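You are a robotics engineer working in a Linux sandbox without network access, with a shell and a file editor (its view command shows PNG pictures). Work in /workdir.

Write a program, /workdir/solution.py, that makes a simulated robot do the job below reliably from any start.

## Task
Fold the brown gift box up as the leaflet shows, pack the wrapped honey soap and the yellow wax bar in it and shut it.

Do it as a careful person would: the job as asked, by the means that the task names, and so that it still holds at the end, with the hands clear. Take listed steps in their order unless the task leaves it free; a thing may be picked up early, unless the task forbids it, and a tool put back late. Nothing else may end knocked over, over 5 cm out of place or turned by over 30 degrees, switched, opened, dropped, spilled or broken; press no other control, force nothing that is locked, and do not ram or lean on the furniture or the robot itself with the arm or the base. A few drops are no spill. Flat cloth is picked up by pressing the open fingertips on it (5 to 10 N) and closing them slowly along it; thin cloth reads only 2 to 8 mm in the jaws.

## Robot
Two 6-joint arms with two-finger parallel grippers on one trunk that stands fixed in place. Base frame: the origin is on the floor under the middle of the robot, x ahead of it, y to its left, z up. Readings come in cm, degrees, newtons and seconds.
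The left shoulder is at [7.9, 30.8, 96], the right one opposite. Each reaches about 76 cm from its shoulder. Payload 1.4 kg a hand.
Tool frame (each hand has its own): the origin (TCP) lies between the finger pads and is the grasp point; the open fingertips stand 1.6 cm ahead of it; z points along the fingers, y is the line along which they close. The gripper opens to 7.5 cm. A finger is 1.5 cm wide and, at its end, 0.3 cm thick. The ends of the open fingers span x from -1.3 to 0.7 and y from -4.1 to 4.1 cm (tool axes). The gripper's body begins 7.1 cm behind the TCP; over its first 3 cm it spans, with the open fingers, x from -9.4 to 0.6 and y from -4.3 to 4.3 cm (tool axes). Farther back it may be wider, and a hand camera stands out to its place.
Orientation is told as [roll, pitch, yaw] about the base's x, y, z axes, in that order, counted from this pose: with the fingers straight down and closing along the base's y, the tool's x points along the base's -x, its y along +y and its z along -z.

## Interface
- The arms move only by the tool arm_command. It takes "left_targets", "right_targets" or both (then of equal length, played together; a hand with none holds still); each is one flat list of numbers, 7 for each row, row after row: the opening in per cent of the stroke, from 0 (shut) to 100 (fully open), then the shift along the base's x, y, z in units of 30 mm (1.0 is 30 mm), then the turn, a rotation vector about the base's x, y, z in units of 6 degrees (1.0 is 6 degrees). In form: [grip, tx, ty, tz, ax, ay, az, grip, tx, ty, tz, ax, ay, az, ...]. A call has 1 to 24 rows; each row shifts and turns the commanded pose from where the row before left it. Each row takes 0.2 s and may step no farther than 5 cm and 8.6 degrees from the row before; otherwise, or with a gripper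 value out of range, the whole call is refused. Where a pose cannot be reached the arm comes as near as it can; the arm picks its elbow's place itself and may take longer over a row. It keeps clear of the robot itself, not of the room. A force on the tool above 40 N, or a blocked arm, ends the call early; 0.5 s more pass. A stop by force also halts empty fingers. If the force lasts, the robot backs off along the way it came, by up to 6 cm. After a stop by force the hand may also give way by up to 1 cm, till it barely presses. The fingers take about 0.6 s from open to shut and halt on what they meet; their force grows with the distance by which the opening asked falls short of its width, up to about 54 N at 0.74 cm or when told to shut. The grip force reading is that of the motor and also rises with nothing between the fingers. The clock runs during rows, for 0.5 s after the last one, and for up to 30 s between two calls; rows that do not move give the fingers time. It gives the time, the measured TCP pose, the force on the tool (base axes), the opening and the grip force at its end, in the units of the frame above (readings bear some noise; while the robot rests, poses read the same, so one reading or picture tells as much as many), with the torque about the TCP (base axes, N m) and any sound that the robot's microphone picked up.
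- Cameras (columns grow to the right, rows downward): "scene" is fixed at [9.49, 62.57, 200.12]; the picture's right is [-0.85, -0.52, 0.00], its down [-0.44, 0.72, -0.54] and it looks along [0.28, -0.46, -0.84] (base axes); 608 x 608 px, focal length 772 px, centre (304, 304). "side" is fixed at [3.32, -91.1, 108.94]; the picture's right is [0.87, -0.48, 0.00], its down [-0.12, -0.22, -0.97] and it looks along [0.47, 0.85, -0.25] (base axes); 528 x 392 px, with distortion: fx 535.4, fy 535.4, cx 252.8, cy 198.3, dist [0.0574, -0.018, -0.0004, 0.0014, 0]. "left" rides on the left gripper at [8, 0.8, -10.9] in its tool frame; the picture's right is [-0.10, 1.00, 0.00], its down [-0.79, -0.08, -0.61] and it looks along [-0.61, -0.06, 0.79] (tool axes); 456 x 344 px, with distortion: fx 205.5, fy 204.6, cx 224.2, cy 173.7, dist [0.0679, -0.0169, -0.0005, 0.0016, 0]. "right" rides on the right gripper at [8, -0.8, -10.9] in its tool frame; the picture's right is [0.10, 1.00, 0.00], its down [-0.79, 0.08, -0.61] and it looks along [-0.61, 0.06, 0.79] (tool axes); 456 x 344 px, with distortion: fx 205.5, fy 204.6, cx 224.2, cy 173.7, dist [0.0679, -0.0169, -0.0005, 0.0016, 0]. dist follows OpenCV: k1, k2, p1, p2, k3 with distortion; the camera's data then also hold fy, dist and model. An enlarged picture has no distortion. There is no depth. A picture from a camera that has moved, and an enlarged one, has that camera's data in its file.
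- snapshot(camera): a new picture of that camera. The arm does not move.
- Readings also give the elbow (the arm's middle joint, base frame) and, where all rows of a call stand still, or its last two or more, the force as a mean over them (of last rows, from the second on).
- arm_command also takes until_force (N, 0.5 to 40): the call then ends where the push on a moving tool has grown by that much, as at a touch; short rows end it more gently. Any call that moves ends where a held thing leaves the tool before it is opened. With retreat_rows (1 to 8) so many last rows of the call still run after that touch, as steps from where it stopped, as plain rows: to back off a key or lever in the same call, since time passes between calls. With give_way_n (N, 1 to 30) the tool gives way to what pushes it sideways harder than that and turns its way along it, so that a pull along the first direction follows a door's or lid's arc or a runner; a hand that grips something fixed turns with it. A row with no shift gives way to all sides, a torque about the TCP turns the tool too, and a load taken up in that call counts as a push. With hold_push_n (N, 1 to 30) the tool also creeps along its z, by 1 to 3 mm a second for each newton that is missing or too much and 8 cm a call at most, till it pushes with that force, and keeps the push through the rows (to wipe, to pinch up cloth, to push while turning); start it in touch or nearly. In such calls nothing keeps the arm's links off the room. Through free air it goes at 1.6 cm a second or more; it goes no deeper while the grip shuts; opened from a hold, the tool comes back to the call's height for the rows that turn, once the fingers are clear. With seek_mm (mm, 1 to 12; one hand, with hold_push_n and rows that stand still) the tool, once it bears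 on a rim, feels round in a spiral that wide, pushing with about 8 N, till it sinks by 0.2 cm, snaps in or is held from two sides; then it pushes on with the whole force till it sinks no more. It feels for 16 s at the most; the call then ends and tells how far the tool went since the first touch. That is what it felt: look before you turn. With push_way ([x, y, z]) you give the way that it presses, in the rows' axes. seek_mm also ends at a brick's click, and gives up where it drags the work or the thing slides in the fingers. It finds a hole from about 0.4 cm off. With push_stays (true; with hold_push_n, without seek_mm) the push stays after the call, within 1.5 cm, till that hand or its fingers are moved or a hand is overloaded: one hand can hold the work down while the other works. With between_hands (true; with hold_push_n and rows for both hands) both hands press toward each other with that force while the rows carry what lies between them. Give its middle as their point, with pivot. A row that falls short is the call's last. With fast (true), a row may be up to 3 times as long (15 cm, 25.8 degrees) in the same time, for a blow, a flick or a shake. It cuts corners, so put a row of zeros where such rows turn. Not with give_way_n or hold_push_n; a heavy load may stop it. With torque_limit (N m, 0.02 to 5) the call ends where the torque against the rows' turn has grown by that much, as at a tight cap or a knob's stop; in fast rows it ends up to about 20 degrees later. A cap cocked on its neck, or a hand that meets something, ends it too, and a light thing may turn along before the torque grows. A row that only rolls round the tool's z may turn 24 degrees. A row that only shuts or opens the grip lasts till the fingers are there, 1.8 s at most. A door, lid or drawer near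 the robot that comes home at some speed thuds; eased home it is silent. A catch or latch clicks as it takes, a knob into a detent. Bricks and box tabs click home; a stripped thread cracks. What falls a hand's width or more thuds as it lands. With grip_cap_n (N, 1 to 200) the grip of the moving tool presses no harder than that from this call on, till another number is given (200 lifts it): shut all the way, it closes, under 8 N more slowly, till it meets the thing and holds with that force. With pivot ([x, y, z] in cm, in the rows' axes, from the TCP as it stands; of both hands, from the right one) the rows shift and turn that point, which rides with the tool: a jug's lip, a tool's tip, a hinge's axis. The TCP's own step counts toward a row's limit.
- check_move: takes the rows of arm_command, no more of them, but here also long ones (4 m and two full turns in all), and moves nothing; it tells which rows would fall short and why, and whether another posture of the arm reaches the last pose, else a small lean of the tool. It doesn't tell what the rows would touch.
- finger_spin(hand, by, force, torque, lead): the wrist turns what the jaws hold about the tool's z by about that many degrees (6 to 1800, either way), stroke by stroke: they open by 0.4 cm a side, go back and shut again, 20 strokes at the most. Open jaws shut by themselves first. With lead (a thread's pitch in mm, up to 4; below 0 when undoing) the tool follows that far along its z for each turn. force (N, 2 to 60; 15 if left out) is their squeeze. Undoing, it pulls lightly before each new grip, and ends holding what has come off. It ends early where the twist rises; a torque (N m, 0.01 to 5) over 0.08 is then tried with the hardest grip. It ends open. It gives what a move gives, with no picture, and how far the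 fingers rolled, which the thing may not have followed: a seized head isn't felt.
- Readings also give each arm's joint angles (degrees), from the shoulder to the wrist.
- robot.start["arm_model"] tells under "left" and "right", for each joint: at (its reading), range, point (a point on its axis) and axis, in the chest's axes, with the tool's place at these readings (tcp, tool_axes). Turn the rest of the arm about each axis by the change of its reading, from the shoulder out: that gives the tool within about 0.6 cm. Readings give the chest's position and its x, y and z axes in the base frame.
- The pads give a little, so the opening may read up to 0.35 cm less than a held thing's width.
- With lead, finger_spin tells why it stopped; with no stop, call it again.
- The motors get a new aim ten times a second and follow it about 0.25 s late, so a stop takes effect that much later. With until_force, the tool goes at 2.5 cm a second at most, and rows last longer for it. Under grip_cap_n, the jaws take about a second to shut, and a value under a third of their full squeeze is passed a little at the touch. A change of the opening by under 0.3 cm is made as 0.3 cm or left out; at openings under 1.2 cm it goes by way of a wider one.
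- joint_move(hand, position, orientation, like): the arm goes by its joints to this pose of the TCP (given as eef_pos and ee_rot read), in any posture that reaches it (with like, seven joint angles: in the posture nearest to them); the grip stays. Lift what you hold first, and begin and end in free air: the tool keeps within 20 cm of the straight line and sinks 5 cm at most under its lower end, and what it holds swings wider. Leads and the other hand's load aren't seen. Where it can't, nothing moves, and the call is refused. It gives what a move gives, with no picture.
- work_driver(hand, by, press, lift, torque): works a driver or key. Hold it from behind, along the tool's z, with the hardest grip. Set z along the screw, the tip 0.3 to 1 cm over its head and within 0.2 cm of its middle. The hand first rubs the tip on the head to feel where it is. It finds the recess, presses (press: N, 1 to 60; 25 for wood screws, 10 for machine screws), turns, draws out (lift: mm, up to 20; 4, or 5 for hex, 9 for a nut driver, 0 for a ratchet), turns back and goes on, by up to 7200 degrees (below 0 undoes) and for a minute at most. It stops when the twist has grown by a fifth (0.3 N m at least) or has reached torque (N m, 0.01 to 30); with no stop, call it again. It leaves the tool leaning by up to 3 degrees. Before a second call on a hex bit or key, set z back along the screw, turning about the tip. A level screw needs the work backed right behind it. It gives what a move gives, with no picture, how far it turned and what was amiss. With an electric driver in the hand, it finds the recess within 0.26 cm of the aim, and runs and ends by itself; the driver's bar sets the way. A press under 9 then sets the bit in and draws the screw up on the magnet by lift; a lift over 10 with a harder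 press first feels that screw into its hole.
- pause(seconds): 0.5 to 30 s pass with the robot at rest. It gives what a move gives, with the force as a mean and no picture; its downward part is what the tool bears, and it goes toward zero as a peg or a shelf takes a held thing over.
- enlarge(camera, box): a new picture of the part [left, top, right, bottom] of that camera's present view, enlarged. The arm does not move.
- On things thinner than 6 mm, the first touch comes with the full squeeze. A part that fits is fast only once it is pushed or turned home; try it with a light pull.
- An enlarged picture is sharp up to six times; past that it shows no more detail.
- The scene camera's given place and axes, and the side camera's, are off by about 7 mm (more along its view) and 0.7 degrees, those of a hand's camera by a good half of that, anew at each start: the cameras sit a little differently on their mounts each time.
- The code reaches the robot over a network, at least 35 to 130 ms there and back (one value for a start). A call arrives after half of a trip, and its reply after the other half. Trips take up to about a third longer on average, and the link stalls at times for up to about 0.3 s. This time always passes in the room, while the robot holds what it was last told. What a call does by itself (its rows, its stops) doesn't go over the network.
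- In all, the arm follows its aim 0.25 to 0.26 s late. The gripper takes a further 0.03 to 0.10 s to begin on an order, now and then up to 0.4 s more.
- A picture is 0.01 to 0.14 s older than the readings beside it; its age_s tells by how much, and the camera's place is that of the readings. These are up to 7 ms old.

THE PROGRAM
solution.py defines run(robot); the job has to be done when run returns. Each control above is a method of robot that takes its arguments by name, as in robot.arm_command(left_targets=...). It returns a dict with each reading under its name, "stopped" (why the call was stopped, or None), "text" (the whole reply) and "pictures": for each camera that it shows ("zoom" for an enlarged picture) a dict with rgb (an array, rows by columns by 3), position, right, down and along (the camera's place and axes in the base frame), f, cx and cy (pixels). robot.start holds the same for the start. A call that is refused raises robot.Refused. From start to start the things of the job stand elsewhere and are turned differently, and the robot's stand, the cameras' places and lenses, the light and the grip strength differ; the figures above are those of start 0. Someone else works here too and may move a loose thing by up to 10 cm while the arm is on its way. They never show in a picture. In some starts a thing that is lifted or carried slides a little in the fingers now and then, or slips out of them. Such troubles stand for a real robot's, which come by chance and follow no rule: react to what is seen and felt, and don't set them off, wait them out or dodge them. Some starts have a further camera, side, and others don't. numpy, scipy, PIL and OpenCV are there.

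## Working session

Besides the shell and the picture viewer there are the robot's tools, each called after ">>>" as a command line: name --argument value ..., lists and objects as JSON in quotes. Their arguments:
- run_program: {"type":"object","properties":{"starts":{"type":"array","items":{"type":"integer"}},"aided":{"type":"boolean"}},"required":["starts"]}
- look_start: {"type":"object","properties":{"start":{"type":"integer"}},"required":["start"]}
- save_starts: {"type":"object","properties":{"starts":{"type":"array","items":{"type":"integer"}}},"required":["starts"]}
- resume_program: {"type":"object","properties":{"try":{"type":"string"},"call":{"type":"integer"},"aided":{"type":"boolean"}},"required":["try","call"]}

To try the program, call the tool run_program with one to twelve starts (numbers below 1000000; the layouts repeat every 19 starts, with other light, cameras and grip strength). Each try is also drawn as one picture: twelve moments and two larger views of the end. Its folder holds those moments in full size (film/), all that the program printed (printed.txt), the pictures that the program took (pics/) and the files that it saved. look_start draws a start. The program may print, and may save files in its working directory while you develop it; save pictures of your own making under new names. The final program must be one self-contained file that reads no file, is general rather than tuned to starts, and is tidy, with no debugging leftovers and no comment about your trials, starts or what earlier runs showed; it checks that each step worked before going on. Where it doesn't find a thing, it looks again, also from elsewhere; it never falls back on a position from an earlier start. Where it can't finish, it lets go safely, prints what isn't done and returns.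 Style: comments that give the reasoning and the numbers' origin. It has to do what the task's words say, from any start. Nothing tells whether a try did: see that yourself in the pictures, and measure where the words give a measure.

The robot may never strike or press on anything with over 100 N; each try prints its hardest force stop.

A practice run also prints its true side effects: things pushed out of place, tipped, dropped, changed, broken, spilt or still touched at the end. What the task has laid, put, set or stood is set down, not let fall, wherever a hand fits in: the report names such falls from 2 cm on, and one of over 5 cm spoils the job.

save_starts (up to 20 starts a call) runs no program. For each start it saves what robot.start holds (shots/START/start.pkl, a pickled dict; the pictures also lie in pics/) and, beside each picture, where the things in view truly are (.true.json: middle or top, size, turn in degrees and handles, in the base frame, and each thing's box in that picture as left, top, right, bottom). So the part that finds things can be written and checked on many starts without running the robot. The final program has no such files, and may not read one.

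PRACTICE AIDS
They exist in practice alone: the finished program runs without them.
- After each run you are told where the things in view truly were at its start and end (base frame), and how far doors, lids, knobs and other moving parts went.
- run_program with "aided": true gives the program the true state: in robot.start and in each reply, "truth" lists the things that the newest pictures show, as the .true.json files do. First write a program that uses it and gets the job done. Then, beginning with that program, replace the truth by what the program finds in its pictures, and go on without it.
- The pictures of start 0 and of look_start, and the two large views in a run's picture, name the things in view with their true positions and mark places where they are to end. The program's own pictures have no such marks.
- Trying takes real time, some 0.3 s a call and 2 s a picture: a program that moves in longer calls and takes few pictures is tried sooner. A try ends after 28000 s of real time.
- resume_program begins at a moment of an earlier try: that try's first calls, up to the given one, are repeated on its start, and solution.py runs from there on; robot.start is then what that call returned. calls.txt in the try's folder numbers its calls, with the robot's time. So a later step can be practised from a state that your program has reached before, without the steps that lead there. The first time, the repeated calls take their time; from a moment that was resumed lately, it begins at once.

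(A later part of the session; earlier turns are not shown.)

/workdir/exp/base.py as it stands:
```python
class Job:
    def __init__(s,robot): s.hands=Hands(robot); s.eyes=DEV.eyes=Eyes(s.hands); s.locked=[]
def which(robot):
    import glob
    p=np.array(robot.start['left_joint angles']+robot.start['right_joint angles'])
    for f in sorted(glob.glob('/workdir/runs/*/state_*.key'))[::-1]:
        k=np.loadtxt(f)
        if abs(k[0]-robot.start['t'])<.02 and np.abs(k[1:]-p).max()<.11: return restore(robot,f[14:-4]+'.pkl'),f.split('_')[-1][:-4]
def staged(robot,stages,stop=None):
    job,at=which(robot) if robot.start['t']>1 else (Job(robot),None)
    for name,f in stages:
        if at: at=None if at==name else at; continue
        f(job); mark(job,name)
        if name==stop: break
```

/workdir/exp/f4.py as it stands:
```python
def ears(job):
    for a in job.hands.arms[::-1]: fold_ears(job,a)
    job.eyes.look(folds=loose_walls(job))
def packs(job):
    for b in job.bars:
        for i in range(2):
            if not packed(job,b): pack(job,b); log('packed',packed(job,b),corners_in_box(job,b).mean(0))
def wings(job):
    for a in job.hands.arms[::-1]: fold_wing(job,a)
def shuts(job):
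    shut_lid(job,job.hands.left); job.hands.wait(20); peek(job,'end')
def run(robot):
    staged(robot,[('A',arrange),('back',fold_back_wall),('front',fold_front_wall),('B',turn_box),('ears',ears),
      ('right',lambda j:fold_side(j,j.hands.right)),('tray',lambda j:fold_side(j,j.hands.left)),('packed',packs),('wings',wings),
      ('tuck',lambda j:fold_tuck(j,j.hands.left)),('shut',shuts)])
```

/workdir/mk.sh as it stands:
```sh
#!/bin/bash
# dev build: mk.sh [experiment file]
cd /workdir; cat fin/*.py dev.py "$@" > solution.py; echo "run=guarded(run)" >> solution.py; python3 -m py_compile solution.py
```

```bash
cd /workdir; cat fin/50_survey.py fin/55_arrange.py
```

```text
# ======================================================================================
# The survey: measure the arms' errors on the flat blank and map the table.
# ======================================================================================

# Poses of the left hand, mirrored for the right: the fingertips' x, y and height, the lean
# toward its own side, the lean back toward the robot, and the fins' turn from straight ahead
# toward the middle. They differ enough in every joint to tell the errors apart.
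ASIDE = (34, 36, 19, 25, 0, 25)
SURVEY = ((34, 14, 17, 10, 10, 45), (36, 5, 14, 20, 0, 0), (33, 3, 12, 5, -5, -40),
          (42, 0, 13, 12, 30, 0), (41, 10, 12, 50, 5, -10), (38, 18, 11, 64, 0, 5),
          (34, 16, 13, 35, 0, 60), (32, 10, 14, 15, 10, 95), (44, 18, 15, 25, 30, 30),
          (33, 36, 17, 0, 0, 70), (45, 32, 19, 5, 25, 0))
# From these the hand sees its own side of the table and stays clear of a box that stands up.
SIDE_VIEWS = ((27, 34, 19, 0, -15, 0), (42, 36, 19, 0, 15, 0), (36, 24, 19, 15, 0, 10),
              (30, 28, 19, 0, 0, 90))


def leaning(arm, side=0, back=0, turn=0):
    return rot(X, -arm.side * side) @ rot(Y, -back) @ rot(Z, -arm.side * turn) @ DOWN


def hand_pose(arm, x, y, height, *lean):
    return tool_at(np.array([x, arm.side * y, TABLE + height]), leaning(arm, *lean))


def park(hands, *arms):
    """Out of the scene camera's way, with the hand's camera on the middle of the table."""
    for arm in arms:
        hands.travel(arm, To(hand_pose(arm, *ASIDE), OPEN, ZERO, TIP))


def survey(hands, eyes, moved):
    """Find the flat blank, calibrate on it, and return the pictures that were taken."""
    pictures = []
    park(hands, *hands.arms)
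    for arm in hands.arms:
        pictures.append(eyes.shoot("scene", np.array([45, 0, TABLE]), 60))
        own = []
        for place in SURVEY:
            hands.travel(arm, hand_pose(arm, *place))
            own.append(eyes.shoot(arm.name))
        used = 0
        for picture in pictures[-1:] + own:
            if eyes.absorb([picture], moved):
                moved, used = 0.01, used + 1
        if used < 6:
            raise Trouble("the flat blank was not found")
        eyes.measure_fingertips(arm, own)
        pictures += own
        park(hands, arm)
    pictures.append(eyes.shoot("scene"))
    eyes.absorb(pictures[-1:], moved)
    for picture in pictures:
        picture.eye = picture.locate(eyes.mean[eyes.ERRORS[picture.camera]])
    return pictures


# ======================================================================================
# Arranging the table. The hands lean well only from their own sides, so the blank is
# folded in two places: first with its lid to one side, then turned with its lid far.
# ======================================================================================

FLAT_RIM = RIM_POINT[::4] * (1, 1, 0)
BASE_RIM = RIM_POINT[np.abs(RIM_POINT[:, 1]) < 5.6][::3] * (1, 1, 0)    # with both walls up
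# Spots to press on: the middles of the larger panels.
PRESS_SPOTS = np.array([(u * s, v, CARD) for s in (1, -1) for u, v in (
    (5, -8.5), (5, 0), (5, 8.5), (4.5, 17), (4, 25), (11.3, -8.3), (11.3, 8.3), (10.8, 17.5),
    (12.5, 0), (19, 0))])
PACKING_LEANS = (33, 30, 36, 26)    # at which the hand fits between the front wall and the lid


def route(table, start, goal, rim, middle=ZERO):
    """Poses from start to goal that keep a rim off the leaflet, and what that way costs.
    The way may bulge to any side."""
    turn, a, b = wrap(yaw_of(goal) - yaw_of(start)), apply(start, middle), apply(goal, middle)
    shares = np.linspace(0, 1, 2 + int(norm(b - a) / 1.2 + abs(turn) / 4))
    straight = np.array([shifted(about(a, Z, s * turn), s * (b - a)) @ start for s in shares])
    rims, bow = np.array([apply(m, rim) for m in straight]), sin(180 * shares)[:, None]

    def cost(bulge):
        room = table.room(rims + (bow * bulge)[:, None]).min(axis=1)
        inside = table.inside(a + shares[:, None] * (b - a) + bow * bulge)
        return (np.mean(np.maximum(1.5 - room, 0) ** 2) * 10 + np.mean(np.maximum(7 - inside, 0) ** 2)
                + 0.1 * norm(bulge))

    bulge = min(block((-5, -2.5, 0, 3), (-6, -3, 0, 3, 6), (0,)), key=cost)
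    return [shifted(m, k * bulge) for m, k in zip(straight, bow)], cost(bulge)


def choose_places(table, box):
    """Where to fold the walls, and where to do the rest: the poses that suit the arms best,
    with the floor on the table and room behind the box."""
    def second_cost(x):
        room = table.room(block((x + 6,), (-12, -6, 0, 6, 12), (0,))).min()
        return abs(x - 38) + 2 * max(0, 11 - room) + 3 * max(0, 8 - table.inside(x * X))

    second = on_table(min(np.arange(35, 40.1, 0.5), key=second_cost), 0, -90)

    def first_cost(place):
        return (0.3 * abs(place[0, 3] - 33) + max(0, 8 - table.inside(place[:3, 3]))
                + 0.04 * abs(wrap(yaw_of(place) - yaw_of(box)))
                + route(table, box, place, FLAT_RIM, CENTROID)[1]
                + route(table, place, second, BASE_RIM)[1])

    return min((on_table(x, 0, yaw) for x in (31.5, 33, 34.5) for yaw in (5, 175)), key=first_cost), second


def pointing(arm, place):
    """The shut fingertip at a place. The farther that is, the more the hand has to lean."""
    away = (place - arm.points[1]) * (1, 1, 0)
    bearing = np.degrees(np.arctan2(away[1], away[0]))
    lean = np.interp(norm(away), (25, 40, 50, 60, 68), (0, 8, 20, 34, 43))
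    return tool_at(place, rot(Z, bearing) @ rot(Y, -lean) @ rot(Z, -0.55 * bearing) @ DOWN)


def drag(hands, tracks):
    """Press a fingertip of each given arm on something and move it along its track. The pads
    grip (friction 1) better than things do on the cloth (0.7)."""
    paths = {arm: [pointing(arm, place) for place in track] for arm, track in tracks.items()}

    def all_move(waypoints, step):
        first, *second = (waypoints(arm, path) for arm, path in paths.items())
        hands.move(next(iter(paths)), *first, beside=sum(second, []), step=step)

    def pulling(arm, path):
        return [To(m, force=6 * (0.7 * way - Z)) for m, way in zip(path[1:], unit(np.diff(tracks[arm], axis=0)))]

    for arm in paths:
        arm.bias = np.zeros(6)
    all_move(lambda arm, path: [To(shifted(path[0], 7 * Z), 0, ZERO, TIP)], 3)
    all_move(lambda arm, path: [shifted(path[0], Z)], 2)
    all_move(lambda arm, path: [path[0], To(force=-6 * Z)], 0.4)
    all_move(pulling, 3)
    # Lift from where the fingers are, not from where they were aimed, or they drag on.
    all_move(lambda arm, path: [To(hands.where(arm), force=-6 * Z), To(force=ZERO),
                                shifted(hands.where(arm), Z), shifted(hands.where(arm), 9 * Z)], 3)


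def plan_stroke(job, way):
    """Two fingertip tracks, far apart, that carry the blank along as much of a way as can be."""
    hands, table = job.hands, job.table
    tracks = np.stack([apply(m, PRESS_SPOTS) for m in way], axis=1)
    usable = (table.inside(tracks) > 2.5) & (table.room(tracks) > 11) & (tracks[..., 0] > 26)
    left, right = (usable & (norm(tracks[..., :2] - arm.points[1, :2]) < 58)
                   & (arm.side * tracks[..., 1] > -9) for arm in hands.arms)
    apart = tracks[:, None, :, 1] - tracks[None, :, :, 1]
    counts = np.cumprod(left[:, None] & right[None] & (apart > 19), axis=2).sum(axis=2)
    merit = counts + 0.2 * np.minimum(norm(tracks[:, None, 0] - tracks[None, :, 0]), 32)
    for best in np.argsort(-merit, axis=None)[:25]:
        pair = np.unravel_index(best, merit.shape)
        count = counts[pair]
        stroke = {arm: tracks[i, :count] for arm, i in zip(hands.arms, pair)}
        if count > 1 and all(arm.reaches([pointing(arm, p) for p in track[::-3]] + [pointing(arm, track[0])])
                             for arm, track in stroke.items()):
            return stroke, way[count - 1]
    raise Trouble("the hands find no hold on the blank")


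def place_blank(job, goal):
    hands, eyes = job.hands, job.eyes
    for _ in range(8):
        miss = difference(goal, eyes.box)
        if norm(miss[:3]) < 1.2 and abs(miss[5]) < 4:
            return
        stroke, end = plan_stroke(job, route(job.table, eyes.box, goal, FLAT_RIM, CENTROID)[0])
        log("stroke", *[t[i][:2] for t in stroke.values() for i in (0, -1)], "to", end[:2, 3], yaw_of(end))  #DEV
        drag(hands, stroke)
        eyes.expect(end)
        eyes.look(moved=3)
    raise Trouble("the blank does not follow the fingers")


def grasp_on(bar, flip, lean):
    """The hand's pose in a bar's frame: across its width, the fingertips 0.75 over its bottom."""
    return tool_at((0.75 - bar.size[2] / 2) * Z, rot(Z, flip) @ rot(Y, -lean) @ DOWN)


def nearer_arm(hands, bar):
    return hands.left if bar.pose[1, 3] > 0 else hands.right


def plan_grasp(job, bar, leans, onward):
    """A grasp that is in reach, as are the poses to which onward(grasp) carries the bar."""
    arm = nearer_arm(job.hands, bar)
    for flip in sorted((0, 180), key=lambda flip: abs(wrap(yaw_of(bar.pose) + flip))):
        for lean in leans if abs(wrap(yaw_of(bar.pose) + flip)) < 100 else ():
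            grasp = grasp_on(bar, flip, lean)
            poses = [m @ grasp for m in [shifted(bar.pose, 6 * Z), bar.pose] + onward(grasp)]
            body = np.array([apply(m, hand_parts(OPEN)[2]) for m in poses[:2]])
            if job.table.room(body).min() > -2 and job.hands.can_follow(arm, poses):
                return grasp
    return None


def look_for(job, bar, within=15):
    """Find a bar from where the hands are, else from a few other places at their own sides."""
    hands, eyes = job.hands, job.eyes
    arm = nearer_arm(hands, bar) if bar.pose is not None else hands.left
    if bar.find([eyes.shoot(arm.name)], eyes.shape, within):
        return
    park(hands, *hands.arms)
    pictures = [eyes.shoot("scene", np.array([45, 0, TABLE]), 60)]
    for arm in (arm, hands.other(arm)):
        for place in SIDE_VIEWS:
            if bar.find(pictures, eyes.shape):
                return park(hands, *hands.arms)
            hands.travel(arm, hand_pose(arm, *place))
            pictures.append(eyes.shoot(arm.name))
        park(hands, arm)
    raise Trouble(f"the {bar.name} was not found")


def pick_up(job, bar, leans, onward):
    """Grip a bar where it lies. Returns the arm and the grasp, or None if none is in reach."""
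    hands = job.hands
    for _ in range(4):
        arm, before = nearer_arm(hands, bar), bar.pose
        grasp = plan_grasp(job, bar, leans, onward)
        if grasp is None:
            return None
        # Someone may move the bar meanwhile, so look again from right above it.
        hover = shifted(bar.pose @ grasp, 6 * Z)
        arch = min(8, norm(difference(hover, arm.aim.pose)[:2]) / 2)
        hands.travel(arm, To(blend(arm.aim.pose, shifted(hover, arch * Z), 0.7), OPEN, ZERO, TIP), hover)
        look_for(job, bar)
        if bar.pose[:3, 0] @ before[:3, 0] < 0:
            bar.pose = bar.pose @ pose(rot(Z, 180))
        miss = difference(shifted(bar.pose @ grasp, 6 * Z), arm.aim.pose)
        if norm(miss[:3]) > 1.5 or norm(miss[3:]) > 12:
            continue
        hands.move(arm, shifted(bar.pose @ grasp, 2.5 * Z))
        hands.settle(arm)
        hands.move(arm, bar.pose @ grasp, step=0.8)
        hands.settle(arm)
        if abs(hands.grip(arm, 0, 20) - bar.size[1]) < 0.6:
            return arm, grasp
        let_loose(hands, arm, bar)
    raise Trouble(f"the {bar.name} could not be gripped")


def let_loose(hands, arm, bar):
    hands.grip(arm, min(bar.size[1] + 1.6, OPEN))
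    hands.travel(arm, shifted(arm.aim.pose, 7 * Z), step=1.5)


def in_the_way(job, bar):
    """Does the bar lie where the card or the hands will come low over the table?"""
    zone = block(np.arange(22, 56), np.arange(-33, 34), (TABLE,))
    return bar.distance(zone).min() < 1 or bar.distance(job.swept).min() < 2.5


def spare_places(job, bar):
    """Places at the bar's side of the table that are out of the way, the handiest first."""
    side, trial = nearer_arm(job.hands, bar).side, copy(bar)
    others = np.array([b.pose[:3, 3] for b in job.bars if b is not bar])
    spots = block(np.arange(30, 58, 2), side * np.arange(24, 50, 1.5), (TABLE,))
    for spot in sorted(spots, key=lambda spot: norm(spot - (40, side * 39, TABLE))):
        trial.pose = bar.lying(*spot[:2], 0)
        if (job.table.inside(spot) > 5 and job.table.room(spot) > 13 and norm(others - spot).min() > 12
                and not in_the_way(job, trial)):
            yield trial.pose


def set_aside(job, bar):
    """Carry a bar, a centimetre over the table, to where it is out of the way and lies straight."""
    hands = job.hands
    place = next(spare_places(job, bar), None)
    if place is None:
        raise Trouble(f"there is no room for the {bar.name}")

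    def onward(grasp):
        goal = place @ pose(rot(Z, 0 if grasp[1, 1] > 0 else 180))
        return [shifted(blend(bar.pose, goal, share), Z) for share in np.linspace(0, 1, 5)] + [goal]

    held = pick_up(job, bar, (12, 0, 24, 32), onward)
    if held:
        arm, grasp = held
        *over, goal = onward(grasp)
        hands.move(arm, *[m @ grasp for m in over], step=2)
        hands.settle(arm)
        hands.move(arm, goal @ grasp, step=0.4)
        let_loose(hands, arm, bar)
        bar.pose = goal
    else:       # too far for a grip: draw it nearer with a fingertip on its top
        arm, top = nearer_arm(hands, bar), apply(bar.pose, bar.size * Z / 2)
        pull = unit((np.array([42, 32 * arm.side, 0]) - top) * (1, 1, 0))
        drag(hands, {arm: top + np.arange(0, 10, 1.2)[:, None] * pull})
        bar.pose = shifted(bar.pose, 8 * pull)
    look_for(job, bar)
    park(hands, arm)


def arrange(job):
    """Find everything, set the bars aside and bring the blank to its first place."""
    hands, eyes = job.hands, job.eyes
    pictures = survey(hands, eyes, moved=30)
    job.table = Table(pictures, eyes.shape)
    eyes.ignore_floor(job.table.near_edge)
    job.bars = both_bars(job.table)
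    for bar in job.bars:
        if not bar.find(pictures, eyes.shape):
            look_for(job, bar)
    first, job.place = choose_places(job.table, eyes.box)
    log("places", first[:2, 3], yaw_of(first), job.place[:2, 3])  #DEV
    job.swept = np.concatenate(
        [apply(m, FLAT_RIM) for m in route(job.table, eyes.box, first, FLAT_RIM, CENTROID)[0]]
        + [apply(m, BASE_RIM) for m in route(job.table, first, job.place, BASE_RIM)[0]])
    for bar in job.bars:
        for _ in range(4):
            if not in_the_way(job, bar) and plan_grasp(job, bar, PACKING_LEANS, lambda grasp: []) is not None:
                break
            set_aside(job, bar)
    eyes.look(moved=1)
    place_blank(job, first)
    # The fine work is done here, so this is where the arms should be known best.
    survey(hands, eyes, moved=0.3)
    place_blank(job, first)
    eyes.begin_folding()
```

```bash
cd /workdir; cat fin/60_walls.py fin/65_sides.py
```

```text
# ======================================================================================
# The front and back walls. A crease springs back to about 0.6 of the angle at which it
# was held for some 20 s, so every panel that is to stand by itself is folded well over.
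# ======================================================================================

class Crease:
    """A frame on the table at a crease: e points out over the flap, w up, and t along the
    crease, away from the robot. The fingers close across the crease."""

    def __init__(self, box, origin, out):
        self.origin, self.e = apply(box, (*origin, 0)), box[:3, :3] @ (*out, 0)
        along = np.cross(Z, self.e)
        self.t = along * np.sign(along[0])
        self.sense = np.sign(np.cross(self.t, self.e)[2])

    def pad(self, gap):
        """The end of the outer finger's pad; with a negative gap, of the inner finger's."""
        return TIP + self.sense * gap / 2 * Y

    def pose(self, e, w, lean, t=0, gap=0, back=0, swing=0):
        """That pad at a place. The hand leans outward and back, and swings toward the robot."""
        rotation = (rot(Z, swing * self.sense) @ axes(-sin(lean) * self.e - cos(lean) * Z, -self.t)
                    @ rot(Y, -back))
        return tool_at(self.origin + e * self.e + w * Z + t * self.t, rotation, self.pad(gap))

    def arc(self, angle, radius, lean, t=0):
        return self.pose(*polar((0, CARD / 2), angle, radius), lean, t)

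    def inward(self, angle):
        """The way in which a flap at this angle is pushed to fold it further."""
        return cos(angle) * Z - sin(angle) * self.e

    def pushing(self, angle, radius, lean, moment, t=0):
        """The fingertip on a flap's outer face, bearing a moment (N cm) of its crease."""
        inward, force = self.inward(angle), moment / radius
        # The fingers give 0.03 cm per N, and a leaning finger touches with its flank.
        clear = CARD / 2 + 0.3 * abs(cos(angle - 90 + lean)) - 0.03 * force
        return To(shifted(self.arc(angle, radius, lean, t), -clear * inward), 0, force * inward, TIP)


def back_crease(job):
    return Crease(job.eyes.box, (0, WALL), (0, 1))


def front_crease(job):
    return Crease(job.eyes.box, (0, -WALL), (0, -1))


def lid_and_front_arms(job):
    """While the lid points to one side: the arm on that side, and the other."""
    return job.hands.arms[::1 if job.eyes.box[1, 1] > 0 else -1]


def hold_down(hands, arm, at_height, force):
    """Set the shut fingertip on the card, slowly enough not to strike it, and press."""
    hands.travel(arm, To(at_height(8), 0, ZERO, TIP), at_height(1.2), step=2.5)
    hands.move(arm, at_height(CARD + 0.1), To(force=-6 * Z), step=0.4)
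    hands.move(arm, To(force=-force * Z))


def let_go(hands, arm):
    """Ease off where the fingers are, which may be a little off where they were aimed."""
    arm.bias = np.zeros(6)
    hands.move(arm, To(hands.where(arm), force=arm.aim.force * (0, 0, 0.5)), To(force=ZERO))


def hold_and_ease_off(hands, arm, crease, moment, t=0):
    """Keep a wall at 141 degrees till its crease has set, then follow it as it springs back."""
    hands.wait(25)
    arm.bias = np.zeros(6)
    hands.move(arm, *[crease.pushing(angle, 5, 52, moment * max(0, angle - 81) / 59, t)
                      for angle in np.linspace(140, 63, 6)], step=0.8)


def bend_tuck(job, tilt):
    """Flat card offers no hold from below. So one finger presses on the lid while the other
    squeezes the tuck's edge, and the hand tilts; that leaves room for a finger under it."""
    hands, arm = job.hands, lid_and_front_arms(job)[0]
    crease = Crease(job.eyes.box, (0, TUCK), (0, 1))

    def at(w, lean, gap=OPEN):
        return crease.pose(TUCK_END - TUCK + 0.4 - OPEN, w, lean, gap=-gap)

    # A lean of 3 degrees sets the outer finger on the cloth, one card lower than the inner.
    hands.travel(arm, To(at(7, 3), OPEN, ZERO, crease.pad(-OPEN)), at(1, 3), step=2.5)
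    hands.settle(arm)
    hands.move(arm, at(CARD, 3), To(force=-6 * Z), step=0.4)
    hands.move(arm, To(force=-18 * Z))
    hands.move(arm, *[To(gap=gap) for gap in (7.1, 6.7, 6.3, 5.5, 0, 0, 0)], grip_cap_n=14)
    gap = hands.gap(arm)
    log("tuck gap", gap)  #DEV
    hands.move(arm, To(at(CARD, -tilt, gap + 0.4), point=crease.pad(-gap)), turn=4)
    hands.move(arm, To(gap=OPEN, force=-6 * Z), To(force=ZERO), To(), grip_cap_n=200)
    hands.move(arm, at(1, -tilt), at(6, -tilt), step=2)
    hands.travel(arm, crease.pose(13, 9, 35))
    job.eyes.look(folds={"tuck": (0, 40)})


def fold_back_wall(job):
    """Lift back wall, lid and tuck as one, and fold the wall over while the floor is held."""
    hands, eyes = job.hands, job.eyes
    arm, holder = lid_and_front_arms(job)
    for tilt in (22, 30, 30, 30, 30):
        if eyes.angle("tuck") + eyes.angle("lid") + 4 * eyes.angle("back") < 12:
            bend_tuck(job, tilt)
    crease, length = back_crease(job), TUCK_END - WALL
    # A leaning finger that presses much harder than this digs into the card.
    hold_down(hands, holder, lambda w: crease.pose(-8.8, w, -52), 14)
    # The finger hovers: sliding on the cloth, it would stick and jump.
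    hands.travel(arm, To(crease.pose(length + 1.2, 5, 45), 0, ZERO, TIP), crease.pose(length + 1.2, 1.3, 45))
    hands.move(arm, crease.pose(length + 1.2, 0.5, 45), step=0.4)
    hands.settle(arm, 2)
    hands.move(arm, crease.pose(length - 0.3, 0.5, 45),
               To(crease.pose(length - 1.3, 0.65, 45), force=-1.5 * crease.e), step=0.4)
    hands.move(arm, *[To(crease.arc(angle, radius, lean), force=1.3 * crease.inward(angle))
                      for angle, radius, lean in ((8, 20.5, 55), (20, 19.8, 62), (35, 19.5, 62),
                                                  (50, 19.5, 62), (65, 19.5, 62), (80, 19, 62))], step=1.2)
    eyes.expect_angles({"back": 70, "lid": 12})
    if eyes.glance(folds={"back": (0, 100)}) and eyes.angle("back") < 50:
        raise Trouble("the finger did not get under the lid")
    # Down to the wall itself, so that only its own crease bends.
    hands.move(arm, *[crease.pushing(78, radius, 62, 22) for radius in (15, 10, 7, 5)], step=1)
    hands.push_along(arm, [crease.pushing(angle, 5, lean, moment) for angle, lean, moment in (
        (85, 60, 22), (95, 60, 22), (107, 55, 22), (118, 50, 22), (128, 45, 22), (135, 40, 22),
        (139, 40, 24), (141, 40, 28))])
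    peek(job, "b140")  #DEV
    hold_and_ease_off(hands, arm, crease, 22)
    hands.move(arm, To(crease.pose(9, 9, 50), force=ZERO), crease.pose(16, 12, 40))
    let_go(hands, holder)
    hands.move(holder, crease.pose(-10, 3, -52), crease.pose(-20, 8, -45))
    park(hands, arm, holder)
    eyes.expect_angles({"back": 82, "lid": 0})
    eyes.look(folds={"back": (0, 110)})


def fold_front_wall(job):
    """Tip the box back by its lid, put a finger under the front wall, and fold that over."""
    hands, eyes = job.hands, job.eyes
    holder, arm = lid_and_front_arms(job)
    back, front, t = back_crease(job), front_crease(job), -1.8
    # The spot on the tuck's inner face, 2 cm under its edge.
    spot = apply(panel_frames(eyes.shape)[INDEX["tuck"]], (0, TUCK_END - 2, CARD + 0.15)) - back.origin
    angle, radius = np.degrees(np.arctan2(spot[2], spot @ back.e)), norm(spot)
    # The crease gives way down to about 75 degrees before the floor leaves the table.
    tipping = 13 + max(0, eyes.angle("back") - 75)
    e, w = polar((0, 0), angle + 12, radius)
    hands.travel(holder, To(back.pose(e + 12, 26, 25), 0, ZERO, TIP), back.pose(e, 26, 20), back.pose(e, w, 20))
    hands.move(holder, back.arc(angle, radius, 20), back.arc(angle - tipping, radius, 20), step=0.5)
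    hands.travel(arm, To(front.pose(10, 6, 50, t), 0, ZERO, TIP))
    eyes.expect_angles({"floor": 8, "back": 70})
    if eyes.glance(folds={"floor": (0, 25), "back": (45, 95)}) and eyes.angle("floor") < 4.5:
        raise Trouble("the box did not tip")
    front = front_crease(job)
    hands.move(arm, front.pose(8.5, 3, 50, t), front.pose(8, 0.9, 50, t), step=1.5)
    hands.move(arm, front.pose(5, 0.9, 50, t), step=0.6)
    hands.move(holder, back.arc(angle + 2, radius, 20), step=0.6)
    hands.move(holder, back.pose(-2, 17, 15, 2.2))
    # The two fingers keep 4 cm apart along the crease, to pass each other.
    back = back_crease(job)
    hold_down(hands, holder, lambda w: back.pose(0.3 * w - 4.8, w, 18, 2.2), 20)
    hands.push_along(arm, [front.pushing(angle, 5, 52, moment, t) for angle, moment in (
        (20, 24), (35, 18), (50, 18), (65, 18), (80, 18), (95, 18), (110, 18), (125, 18), (132, 18),
        (136, 19), (139, 20), (141, 24))])
    peek(job, "f140")  #DEV
    hold_and_ease_off(hands, arm, front, 17, t)
    hands.move(arm, To(front.pose(7, 8, 45), force=ZERO))
    let_go(hands, holder)
    hands.move(holder, back.pose(-4, 8, 15, 2.2), back.pose(-6, 14, 10))
    park(hands, arm)
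    eyes.expect_angles({"floor": 0, "front": 82})
    eyes.look(folds={"front": (0, 110), "back": (45, 110)})


def slide_box(job, arm, grasp):
    """With the front wall in the jaws, slide the box to its second place."""
    way = route(job.table, job.eyes.box, job.place, BASE_RIM)[0]
    job.hands.move(arm, *[shifted(m @ grasp, 0.3 * Z) for m in way], step=1.5, turn=5)
    job.hands.settle(arm, 2)
    job.eyes.expect(job.place)


def pinch(hands, arm, force):
    """Shut the jaws on one layer of card."""
    if not 0.05 < hands.grip(arm, 0, force) < 0.6:
        raise Trouble("the fingers missed the card")


def turn_box(job):
    """Only the hand on the lid's side has enough turn left in its wrist for this."""
    hands, eyes, arm = job.hands, job.eyes, lid_and_front_arms(job)[0]
    over = front_crease(job).pose(3.5 * cos(eyes.angle("front")), 3.5, 0, 3)
    hands.travel(arm, To(shifted(over, 6.5 * Z), 4, ZERO, TIP), over, step=1.5)
    pinch(hands, arm, 20)
    slide_box(job, arm, inverse(eyes.box) @ over)
    hands.grip(arm, 4)
    hands.travel(arm, shifted(arm.aim.pose, 9 * Z))
    park(hands, arm)
    eyes.look(moved=2, folds={"front": (55, 110), "back": (45, 110)})


# ======================================================================================
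# Ears and side walls. The lid now points away from the robot, and each hand works on the
# flaps of its own side while the other holds the box.
# ======================================================================================

def side_crease(job, arm):
    return Crease(job.eyes.box, (-arm.side * SIDE, 0), (-arm.side, 0))


def loose_walls(job):
    """The first finished side holds both walls upright."""
    return {} if job.locked else {"front": (55, 110), "back": (45, 110)}


def fold_ear(job, arm, wall):
    """Push an ear in from outside, low down where the wall is stiff, and on into the box."""
    hands, crease = job.hands, side_crease(job, arm)
    way, lean = (1, 62) if wall == "back" else (-1, 58)

    def at(e, depth, w=1.9):
        return crease.pose(e, w, lean, way * (WALL + 0.13 - depth), swing=swing)

    # At the front, the hand's camera comes near the robot; less swing keeps it off.
    outside = -2 - 4 * cos(job.eyes.angle(wall))
    for swing in (30,) if wall == "back" else (10, 5, 0, -5):
        approach = [at(10, 2, 6), at(7.5, 0), at(6.5, outside), at(3, outside)]
        if hands.can_follow(arm, approach, lean=10):
            break
    log("ear swing", swing)  #DEV
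    hands.travel(arm, To(approach[0], 0, ZERO, TIP), *approach[1:], step=2)
    # The path ends with the ear at about 135 degrees; the push turns with the ear.
    hands.push_along(arm, [
        To(at(e, depth), force=-force * (way * cos(angle) * crease.t + sin(angle) * crease.e))
        for e, depth, angle, force in ((3, 0, 0, 1.5), (3, 1.5, 20, 2), (2, 2.9, 45, 2), (0, 3.1, 80, 2.3),
                                       (-2, 3.1, 100, 2.3), (-3.3, 3.1, 110, 2.3))])
    hands.wait(20)
    arm.bias = np.zeros(6)
    hands.move(arm, To(at(0, 3.1), force=ZERO), at(4, 3.1), at(8, 3, 4), step=1)
    hands.move(arm, at(10, 3, 9))
    ear = f"{arm.name} {wall} ear"
    job.eyes.expect_angles({ear: 85})
    job.eyes.look(folds={**loose_walls(job), ear: (0, 110)})


def fold_ears(job, arm):
    hands, holder = job.hands, job.hands.other(arm)
    crease = side_crease(job, holder)

    def at(w, e=-6.5):
        return crease.pose(e + 0.4 * w, w, 22, -2.6, back=8)

    hands.travel(holder, To(at(12, 1), 0, ZERO, TIP))
    hold_down(hands, holder, at, 16)
    for wall in ("front", "back"):
        if job.eyes.angle(f"{arm.name} {wall} ear") < 68:
            fold_ear(job, arm, wall)
    let_go(hands, holder)
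    hands.move(holder, at(9, -7.5), at(12, 1))
    park(hands, arm, holder)


def front_grasp(arm, wall):
    """In the box's frame: the hand on its own half of the front wall, holding it at an angle."""
    out = -arm.side * X
    return tool_at(4.4 * out + (0, -WALL - 3.6 * cos(wall), 3.7),
                   rot(X, 90 - wall) @ axes(-sin(25) * out - cos(25) * Z, out))


def out_of_place(job):
    miss = difference(job.place, job.eyes.box)
    return norm(miss[:3]) > 1.2 or abs(miss[5]) > 3


def take_front_wall(job, arm):
    """Pinch the front wall, and put the box back if it has shifted. Returns the hand's pose."""
    hands, eyes = job.hands, job.eyes
    grasp = front_grasp(arm, 90 if job.locked else 87)
    seen = eyes.box @ shifted(grasp, -1.8 * cos(eyes.angle("front")) * Y)
    hands.travel(arm, To(shifted(seen, 7 * Z), 4, ZERO, TIP), step=2.5)
    hands.move(arm, seen, step=1.5)
    hands.settle(arm)
    hands.move(arm, To(eyes.box @ grasp, 2))
    pinch(hands, arm, 200)
    if out_of_place(job):
        slide_box(job, arm, grasp)
        hands.travel(arm, eyes.box @ grasp)
        eyes.look(moved=1.5, folds=loose_walls(job))
    return arm.aim.pose


def leave_front_wall(hands, arm):
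    hands.move(arm, To(force=ZERO))
    hands.grip(arm, 4)
    hands.travel(arm, shifted(arm.aim.pose, 8 * Z), step=1.5)
    park(hands, arm)


def tipped(box, deg):
    """The motion that tips the box about its back edge, raising the front."""
    return about(apply(box, (0, WALL + 0.1, 0)), -box[:3, 0], deg)


def raise_side(job, arm, grasp):
    """The holder tips the box, so that a finger gets under the side flap and can lift it."""
    hands, eyes, holder = job.hands, job.eyes, job.hands.other(arm)
    crease, outer = side_crease(job, arm), arm.name + " outer"

    def at(e, w):
        return crease.pose(e, w, 50, -3.2)

    hands.move(holder, tipped(eyes.box, 12) @ grasp, step=0.5, turn=3)
    hands.travel(arm, To(at(16, 5), 0, ZERO, TIP), step=2.5)
    hands.move(arm, at(15.5, 0.8), step=1.5)
    hands.move(arm, at(12, 0.8), step=0.8)
    hands.move(holder, grasp, To(force=-12 * Z), step=0.5, turn=3)
    eyes.expect_angles({outer: 4})
    eyes.glance(moved=1, folds={**loose_walls(job), outer: (0, 20)})
    crease = side_crease(job, arm)
    hands.push_along(arm, [To(at(*polar((0, 0.1), angle, 11.2)), force=1.3 * crease.inward(angle))
                           for angle in (15, 35, 55, 75, 90)])
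    arm.bias = np.zeros(6)
    hands.move(arm, *[To(at(*polar((0, 0.1), angle, 11.2)), force=ZERO) for angle in (70, 50, 35)],
               at(15, 6), at(15, 13), step=1.5)
    eyes.expect_angles({outer: 38})
    eyes.look(folds={**loose_walls(job), outer: (0, 80)})
    if eyes.angle(outer) < 20:
        raise Trouble("the finger did not get under the side flap")


def right_back_wall(job, arm):
    """Friction in the crease keeps the back wall anywhere from 60 to 83 degrees. Unless it is
    near the top of that, its ears stand too high for the side walls to be rolled over them."""
    hands, crease = job.hands, side_crease(job, arm)

    def behind_wing(e, angle):
        t, w = polar((WALL + 0.8, 0), angle, 12.5)
        return crease.pose(e, w, 62, t, swing=10)

    low = min(job.eyes.angle("back") - 12, 66)
    hands.travel(arm, To(behind_wing(14, 75), 0, ZERO, TIP), behind_wing(9, low), behind_wing(2.8, low), step=2)
    hands.move(arm, *[behind_wing(2.8, angle) for angle in (70, 80, 93)], step=0.7)
    hands.move(arm, behind_wing(2.8, 75), behind_wing(8, 75), step=1)
    hands.move(arm, crease.pose(16, 12, 50, -3))
    job.eyes.expect_angles({"back": 82})
    job.eyes.look(folds=loose_walls(job))


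def roll_side(job, arm):
    """Stand the side flap up and roll its inner wall over the ears, with the open hand astride
    the wall; then squeeze the two walls together and press them down till the tabs click."""
    hands, crease = job.hands, side_crease(job, arm)

    def at(e, w, lean=50, gap=0):
        # Leaning back as it comes upright keeps the wrist off the lid.
        return crease.pose(e, w, lean, -3, -gap, back=18 * (1 - lean / 50))

    def rolled(angle, radius, lean, gap=None, clear=0):
        """The inner finger on the inner wall at this angle to the table; where no gap is given,
        the outer finger stays just clear of the outer wall."""
        e, w = polar(polar((0, HEIGHT + CARD / 2), min(angle - 20, 160), 0.68), angle, radius)
        e, w = e + CARD / 2 * sin(angle) + 0.3 * (angle < 180), w - CARD / 2 * cos(angle)
        gap, push = gap or clear - e, 3.5 * crease.inward(angle)
        return To(at(e, w, lean, gap), gap, push if angle <= 200 else push * Z, crease.pad(-gap))

    under = min(job.eyes.angle(arm.name + " outer") - 6, 60)
    hands.travel(arm, To(at(16, 12), 0, ZERO, TIP), at(15, 5, 58), at(*polar((0, 0), under, 10.5), 58), step=2)
    hands.push_along(arm, [To(at(*polar((0, 0.1), angle, 11)), force=1.1 * crease.inward(angle))
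                           for angle in (max(55, under + 8), 75, 90, 98)])
    hands.push_along(arm, [rolled(120, 4.5, 40, 2), rolled(140, 4.5, 28, 4), rolled(160, 4.3, 14, 6),
                           rolled(180, 4.2, 4, 6.2)])
    hands.push_along(arm, [rolled(angle, radius, 0, clear=clear) for angle, radius, clear in (
        (195, 4.1, 1), (210, 4, 0.6), (225, 3.9, 0.3), (240, 3.9, 0.14), (252, 4, 0.14))], each=1)
    peek(job, "die")  #DEV
    # The finished wall is 0.96 thick. The tabs rub on the floor and get there in jerks.
    hands.move(arm, To(at(-0.82, 2.6, 0, 0.96), 1.6, ZERO, crease.pad(-0.96)))
    for _ in range(4):
        gap = hands.grip(arm, 0)
        log("die gap", gap)  #DEV
        if gap < 1.02:
            break
        hands.grip(arm, gap + 0.6)
    hands.grip(arm, 0, 10)
    hands.move(arm, To(force=-21 * Z))
    hands.move(arm, To(force=ZERO))
    hands.grip(arm, 3)
    hands.travel(arm, at(-1.8, 9, 0, 3), step=1)
    park(hands, arm)


def press_side(job, arm):
    """Press on top of a rolled wall whose tabs have entered their slots but not clicked."""
    hands, crease = job.hands, side_crease(job, arm)
    rotation = axes(-sin(8) * crease.e - cos(8) * Z, crease.e)     # the fingertip lies across it

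    def at(w):
        return tool_at(crease.origin - 0.35 * crease.e - crease.t + (HEIGHT + 0.45 + w) * Z, rotation)

    hands.travel(arm, To(at(5), 0, ZERO, TIP), at(1))
    hands.settle(arm)
    hands.move(arm, at(0), To(force=-5 * Z), step=0.4)
    hands.move(arm, To(force=-22 * Z), To())
    let_go(hands, arm)
    hands.travel(arm, at(6))
    park(hands, arm)


def side_folds(job, arm):
    """The top is too narrow to be measured; the inner wall's angle takes up its error."""
    return {**loose_walls(job), arm.name + " outer": (0, 95), arm.name + " top": (0, 0),
            arm.name + " inner": (0, 180)}


def fold_side(job, arm):
    hands, eyes, holder = job.hands, job.eyes, job.hands.other(arm)
    outer, top, inner = (f"{arm.name} {name}" for name in ("outer", "top", "inner"))
    clicks = hands.clicks + 2       # one for each tab
    if eyes.angle(outer) < 83:
        grasp = take_front_wall(job, holder)
        if eyes.angle(outer) < 20:
            raise_side(job, arm, grasp)
        else:
            hands.move(holder, To(force=-12 * Z))
        if eyes.angle("back") < 79:
            right_back_wall(job, arm)
        roll_side(job, arm)
        leave_front_wall(hands, holder)
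        eyes.expect_angles({outer: 90, top: 80, inner: 100})
        eyes.look(moved=1.5, folds=side_folds(job, arm) if hands.clicks < clicks else loose_walls(job))
    if hands.clicks < clicks and eyes.angle(outer) > 83:
        press_side(job, arm)
    if hands.clicks >= clicks:
        job.locked.append(arm)
        eyes.lock({outer: 90, top: 84, inner: 96, f"{arm.name} front ear": 90, f"{arm.name} back ear": 90})
        eyes.look(folds={"front": (85, 91), "back": (80, 91)})
```

```bash
cd /workdir; cat fin/70_pack.py fin/75_lid.py; cat runs/071_start5/state_ears.key; sed -n 340,346p runs/071_start5/calls.txt | cut -c1-200; cat runs/072_start5/printed.txt | head; ls runs/072_start5
```

```text
# ======================================================================================
# Packing. The bars lie side by side, front to back, clear of the wings and the tuck.
# ======================================================================================

def corners_in_box(job, bar):
    return apply(inverse(job.eyes.box) @ bar.pose, block((-1, 1), (-1, 1), (0,)) * bar.size / 2)


def packed(job, bar):
    """The wings come down as far in as u = 7.1, the tuck as far as v = -4.7."""
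    u, v, _ = corners_in_box(job, bar).T
    return np.abs(u).max() < 6.9 and v.min() > -4.6 and v.max() < WALL + 0.3


def slot_for(job, bar):
    """The u at which to lay a bar: on the side where it comes from, unless that is taken.
    It leaves 2 cm between the bars, for a finger."""
    side = -nearer_arm(job.hands, bar).side
    for other in job.bars:
        if other is not bar and packed(job, other):
            side = -np.sign(corners_in_box(job, other)[:, 0].mean())
    return side * (5.35 - bar.size[1] / 2)


def grasp_now(job, arm, bar):
    """Measure how the bar lies in the fingers; it may have slid along them or swung."""
    hands, eyes = job.hands, job.eyes
    if hands.gap(arm) < bar.size[1] - 0.6:
        raise Trouble(f"the {bar.name} slipped out")
    return None


def pack(job, bar):
    hands, eyes = job.hands, job.eyes
    u, side = slot_for(job, bar), nearer_arm(hands, bar).side

    def onward(grasp):
        """Low over the table till near the box, over its side wall, and down its middle."""
        def at(u, v, w):
            return eyes.box @ pose(rot(Z, 90 if grasp[1, 1] > 0 else -90), (u, v, w + bar.size[2] / 2))
        return [shifted(bar.pose, Z), at(-side * 21, -1.5, 1), at(-side * 19, -1.5, 7.7), at(u, -1.5, 7.7),
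                at(u, 0, 7.4), at(u, 0, 1), at(u, 0.35, 0.7), at(u, 0.35, CARD)]

    held = pick_up(job, bar, PACKING_LEANS, onward)
    if not held:
        return set_aside(job, bar)
    arm, grasp = held
    way = onward(grasp)
    hands.move(arm, *[m @ grasp for m in way[:2]], step=2)
    hands.settle(arm)
    peek(job, "held")  #DEV
    grasp_now(job, arm, bar)
    hands.move(arm, *[m @ grasp for m in way[2:5]], step=2)
    hands.settle(arm)
    peek(job, "over")  #DEV
    hands.move(arm, *[m @ grasp for m in way[5:7]], step=1)
    hands.settle(arm)
    hands.move(arm, way[7] @ grasp, step=0.3)
    hands.grip(arm, bar.size[1] + 1)
    bar.pose = way[7]
    hands.travel(arm, *[m @ grasp for m in way[5:2:-1]], step=1.5)
    look_for(job, bar)
    park(hands, arm)
    eyes.look()


# ======================================================================================
# The lid. Its wings must stand a little past square to find their way into the box.
# ======================================================================================

LID_LENGTH = TUCK - LID


def lid_frame(job, angle=None):
    """On the lid's crease: x along u, y up the lid, z out of its inner face."""
    shape = job.eyes.shape.copy()
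    if angle is not None:
        shape[3 + INDEX["lid"]] = angle
    return panel_frames(shape)[INDEX["lid"]] @ pose(position=(0, LID, CARD / 2))


def tuck_frame(job, lid, tuck):
    """The same on the tuck's crease, for these angles of lid and tuck."""
    return lid_frame(job, lid) @ pose(rot(X, tuck), LID_LENGTH * Y)


def from_side(out, lean, up=Z):
    """The hand leans outward from up, with its fins pointing inward."""
    return axes(-sin(lean) * out - cos(lean) * up, out)


def fold_wing(job, arm):
    """Sweep a wing round with one finger till it lies nearly flat on the lid."""
    hands, eyes, holder = job.hands, job.eyes, job.hands.other(arm)
    wing, grasp = arm.name + " wing", take_front_wall(job, holder)
    # The push on the wing is high up and would lift the front, so the holder leans on that.
    hands.move(holder, To(force=-14 * Z), about(apply(grasp, TIP), eyes.box[:3, 0], -4) @ grasp)
    eyes.glance()
    crease, lid = side_crease(job, arm), lid_frame(job)

    def at(angle, force=0):
        frame = lid @ pose(rot(Y, arm.side * angle), (-arm.side * WING, 4.7, 0))
        swing = np.interp(angle, (0, 60, 130), (0, 10, 30))
        rotation = from_side(cos(swing) * crease.e - sin(swing) * crease.t, 72)
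        return To(tool_at(apply(frame, (-arm.side * 3.9, 0, -0.4)), rotation), 0, force * frame[:3, 2], TIP)

    first = eyes.angle(wing) - 25
    start = at(first).pose
    hands.travel(arm, To(shifted(start, 8 * crease.e + 4 * Z), 0, ZERO, TIP), shifted(start, 4 * crease.e),
                 start, step=2)
    hands.settle(arm)
    hands.push_along(arm, [at(angle, 3.5 if angle < 50 else 3) for angle in (*range(5, 146, 20), 168)
                           if angle > first], each=1, step=0.8, gain=0.5)
    hands.wait(20)
    arm.bias = np.zeros(6)
    hands.move(arm, at(150, 2.5), at(130, 1.6), at(110, 0.8), at(90), at(65), step=0.8)
    hands.move(arm, shifted(arm.aim.pose, 6 * crease.e + 3 * Z))
    park(hands, arm)
    hands.move(holder, grasp)
    leave_front_wall(hands, holder)
    eyes.expect_angles({wing: 100})
    eyes.look(folds={wing: (0, 130)})


def fold_tuck(job, arm):
    """Pinch the tuck and turn it about its crease. It is folded only so far that it will still
    spring against the front wall, which is what keeps the lid shut."""
    hands, eyes, holder = job.hands, job.eyes, job.hands.other(arm)
    take_front_wall(job, holder)
    hands.move(holder, To(force=-14 * Z))
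    eyes.glance()
    out, lid, tuck = side_crease(job, arm).e, eyes.angle("lid"), eyes.angle("tuck")

    def at(lid, tuck):
        frame = tuck_frame(job, lid, tuck)
        return tool_at(apply(frame, (-arm.side * 4.8, 4.3, 0)), from_side(out, 42, frame[:3, 1]))

    def drawn_back(by, aside=0):
        return shifted(grasp, aside * out - by * grasp[:3, 2])

    grasp = at(lid, tuck)
    hands.travel(arm, To(drawn_back(7, 3), 4, ZERO, TIP), drawn_back(4), grasp, step=2)
    hands.settle(arm)
    pinch(hands, arm, 30)
    # The lid is held back a little, so that its own crease doesn't bend instead.
    hands.move(arm, *[at(*angles) for angles in np.linspace((lid, tuck), (-6, 88), 10)], step=1, turn=5)
    hands.wait(10)
    hands.move(arm, at(-4, 79), at(-2, 66), at(0, 55), step=1, turn=5)
    hands.grip(arm, 3)
    grasp = arm.aim.pose
    hands.travel(arm, drawn_back(5), drawn_back(5, 6), step=1.5)
    park(hands, arm)
    leave_front_wall(hands, holder)
    eyes.expect_angles({"tuck": 48})
    eyes.look(folds={"lid": (-20, 30), "tuck": (0, 90)})


def shut_lid(job, arm):
    """The open hand holds the lid's bend between its fingertips: the near one keeps the tuck
    turned in while the far one brings the lid down. The other hand backs the box."""
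    hands, eyes, holder = job.hands, job.eyes, job.hands.other(arm)
    out, crease = side_crease(job, arm).e, side_crease(job, holder)
    far_side = np.sign(from_side(out, 22)[:3, 1] @ crease.t) * Y

    def behind(clear):
        return crease.pose(1 - SIDE, 5.2, 55, WALL + 0.95 + clear, swing=-5)

    def turned(lean):
        return rot(eyes.box[:3, 0], lean) @ from_side(out, 22)

    def astride(lid, tuck, radius, lean, on_tuck=0, on_lid=0, wide=0, clear=0):
        """A fingertip's corner stands out by 0.25 cm toward a level face."""
        base, flap = lid_frame(job, lid), tuck_frame(job, lid, tuck)
        near = apply(flap, (0, radius, -CARD / 2 - 0.25 * abs(flap[2, 2]) - clear))
        depth = (near - base[:3, 3]) @ base[:3, 2] + CARD / 2 + 0.25 * abs(base[2, 2])
        gap = min(OPEN, depth / max(-turned(lean) @ far_side @ base[:3, 2], 0.01) + wide)
        pad = TIP - gap / 2 * far_side
        return To(tool_at(near, turned(lean), pad), gap, on_tuck * flap[:3, 2] + on_lid * base[:3, 2], pad)

    def pressing(lid, along, lean, gap, force):
        base, pad = lid_frame(job, lid), TIP + gap / 2 * far_side
        return To(tool_at(apply(base, (0, along, -0.39)), turned(lean), pad), gap, force * base[:3, 2], pad)

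    way_in = [shifted(behind(2), 14 * crease.e + 8 * Z), shifted(behind(2), 8 * crease.e + 2 * Z), behind(2)]
    hands.travel(holder, To(way_in[0], 0, ZERO, TIP), *way_in[1:], step=2)
    hands.move(holder, behind(-0.2), step=0.6)
    hands.settle(holder)
    lid, tuck = eyes.angle("lid"), eyes.angle("tuck")
    start = astride(lid, tuck, 4.8, 5, wide=9, clear=1)
    hands.travel(arm, To(shifted(start.pose, 4 * Z + 10 * out), OPEN, ZERO, start.point),
                 shifted(start.pose, 3 * Z), start, step=2)
    hands.settle(arm)
    # Pushing the tuck bends the lid's crease by about 10 degrees as well.
    hands.push_along(arm, [astride(lid + 5, 60, 4.8, 5, 1.3, wide=9), astride(lid + 8, 72, 4.8, 5, 2.5, wide=9),
                           astride(lid + 9, 85, 4.7, 5, 3.5, wide=9), astride(lid + 9, 98, 4.5, 3, 4, wide=3),
                           astride(lid + 10, 110, 4.2, 0, 4.3, wide=0.5)], each=1, gain=0.5)
    peek(job, "folded")  #DEV
    hands.move(holder, To(force=-1.5 * crease.t))
    # The tuck's edge passes the front wall's top at a lid angle of 58 degrees. At 114 degrees
    # the tuck rests on the wings, and then it clears that wall by 0.8 cm.
    for row in ((22, 114, 4.2, 2, 3.5, 1.5), (35, 115, 4.2, 8, 3.5, 2), (46, 116, 4.2, 14, 3.5, 2.5),
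                (55, 116, 4.1, 18, 3.5, 3), (62, 114, 3.8, 20, 3.5, 3), (68, 110, 3.1, 20, 3.5, 3)):
        hands.push_along(arm, [astride(*row)], each=1, gain=0.5)
        peek(job, "lid%d" % row[0])  #DEV
    # The near finger rises clear of the front wall before it opens.
    gap = arm.aim.gap
    along = apply(inverse(lid_frame(job, 68)) @ arm.aim.pose, TIP + gap / 2 * far_side)[1]
    hands.move(holder, To(force=ZERO))
    arm.bias = np.zeros(6)
    hands.move(arm, pressing(70, along, 2, gap, 5), pressing(71, along, 2, OPEN, 5), step=0.6, turn=4)
    peek(job, "opened")  #DEV
    hands.push_along(arm, [pressing(angle, along + 0.5, 2, OPEN, force)
                           for angle, force in ((78, 5), (85, 5), (91, 8))], each=1, gain=0.5)
    peek(job, "pressed")  #DEV
    hands.wait(25)
    let_go(hands, arm)
    hands.move(arm, shifted(arm.aim.pose, 7 * Z), step=0.6)
    park(hands, arm)
    hands.travel(holder, *way_in[::-1], step=2)
    park(hands, holder)
    eyes.expect_angles({"lid": 90, "tuck": 90, "left wing": 92, "right wing": 92})
    eyes.look(moved=2, folds={"lid": (0, 92), "tuck": (20, 110)})


5.987000000000000455e+02
-1.930000000000000071e+01
2.000000000000000000e+01
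0.000000000000000000e+00
9.140000000000000568e+01
8.109999999999999432e+01
6.829999999999999716e+01
-4.220000000000000284e+01
-2.030000000000000071e+01
1.939999999999999858e+01
0.000000000000000000e+00
9.170000000000000284e+01
7.940000000000000568e+01
6.529999999999999716e+01
-4.650000000000000000e+01
340 598.7 s arm_command
341 598.7 s enlarge
342 598.8 s enlarge
343 598.9 s enlarge
344 603.1 s arm_command
345 604.7 s arm_command
346 605.6 s arm_command
calls.txt
film
film.png
log.txt
pics
printed.txt
solution.py
```

```bash
cd /workdir; sed -i "s/abs(k\[0\]-robot.start\['t'\])<.02 and np.abs(k\[1:\]-p).max()<.11/abs(k[0]-robot.start['t'])<.6 and np.abs(k[1:]-p).max()<.31/" exp/base.py; ./mk.sh exp/base.py exp/f4.py; grep -n "MARK" runs/071_start*/log.txt
```

```text
runs/071_start1/log.txt:18:MARK A call 155 t 183.20 cpu 9
runs/071_start1/log.txt:27:MARK back call 210 t 313.80 cpu 12
runs/071_start1/log.txt:31:MARK front call 241 t 384.80 cpu 14
runs/071_start1/log.txt:33:MARK B call 254 t 407.20 cpu 15
runs/071_start1/log.txt:43:MARK ears call 317 t 583.60 cpu 21
runs/071_start1/log.txt:53:MARK right call 377 t 669.60 cpu 25
runs/071_start1/log.txt:64:MARK tray call 432 t 745.70 cpu 27
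runs/071_start4/log.txt:22:MARK A call 157 t 179.60 cpu 9
runs/071_start4/log.txt:36:MARK back call 223 t 332.50 cpu 13
runs/071_start4/log.txt:40:MARK front call 254 t 403.50 cpu 15
runs/071_start4/log.txt:42:MARK B call 266 t 424.00 cpu 16
runs/071_start4/log.txt:52:MARK ears call 330 t 601.30 cpu 22
runs/071_start4/log.txt:59:MARK right call 387 t 687.40 cpu 27
runs/071_start4/log.txt:67:MARK tray call 438 t 761.20 cpu 30
runs/071_start5/log.txt:29:MARK A call 182 t 203.50 cpu 10
runs/071_start5/log.txt:38:MARK back call 236 t 331.40 cpu 13
runs/071_start5/log.txt:42:MARK front call 267 t 401.20 cpu 15
runs/071_start5/log.txt:44:MARK B call 280 t 423.00 cpu 16
runs/071_start5/log.txt:55:MARK ears call 343 t 598.70 cpu 22
runs/071_start5/log.txt:62:MARK right call 400 t 682.70 cpu 28
runs/071_start5/log.txt:68:MARK tray call 450 t 753.50 cpu 32
```

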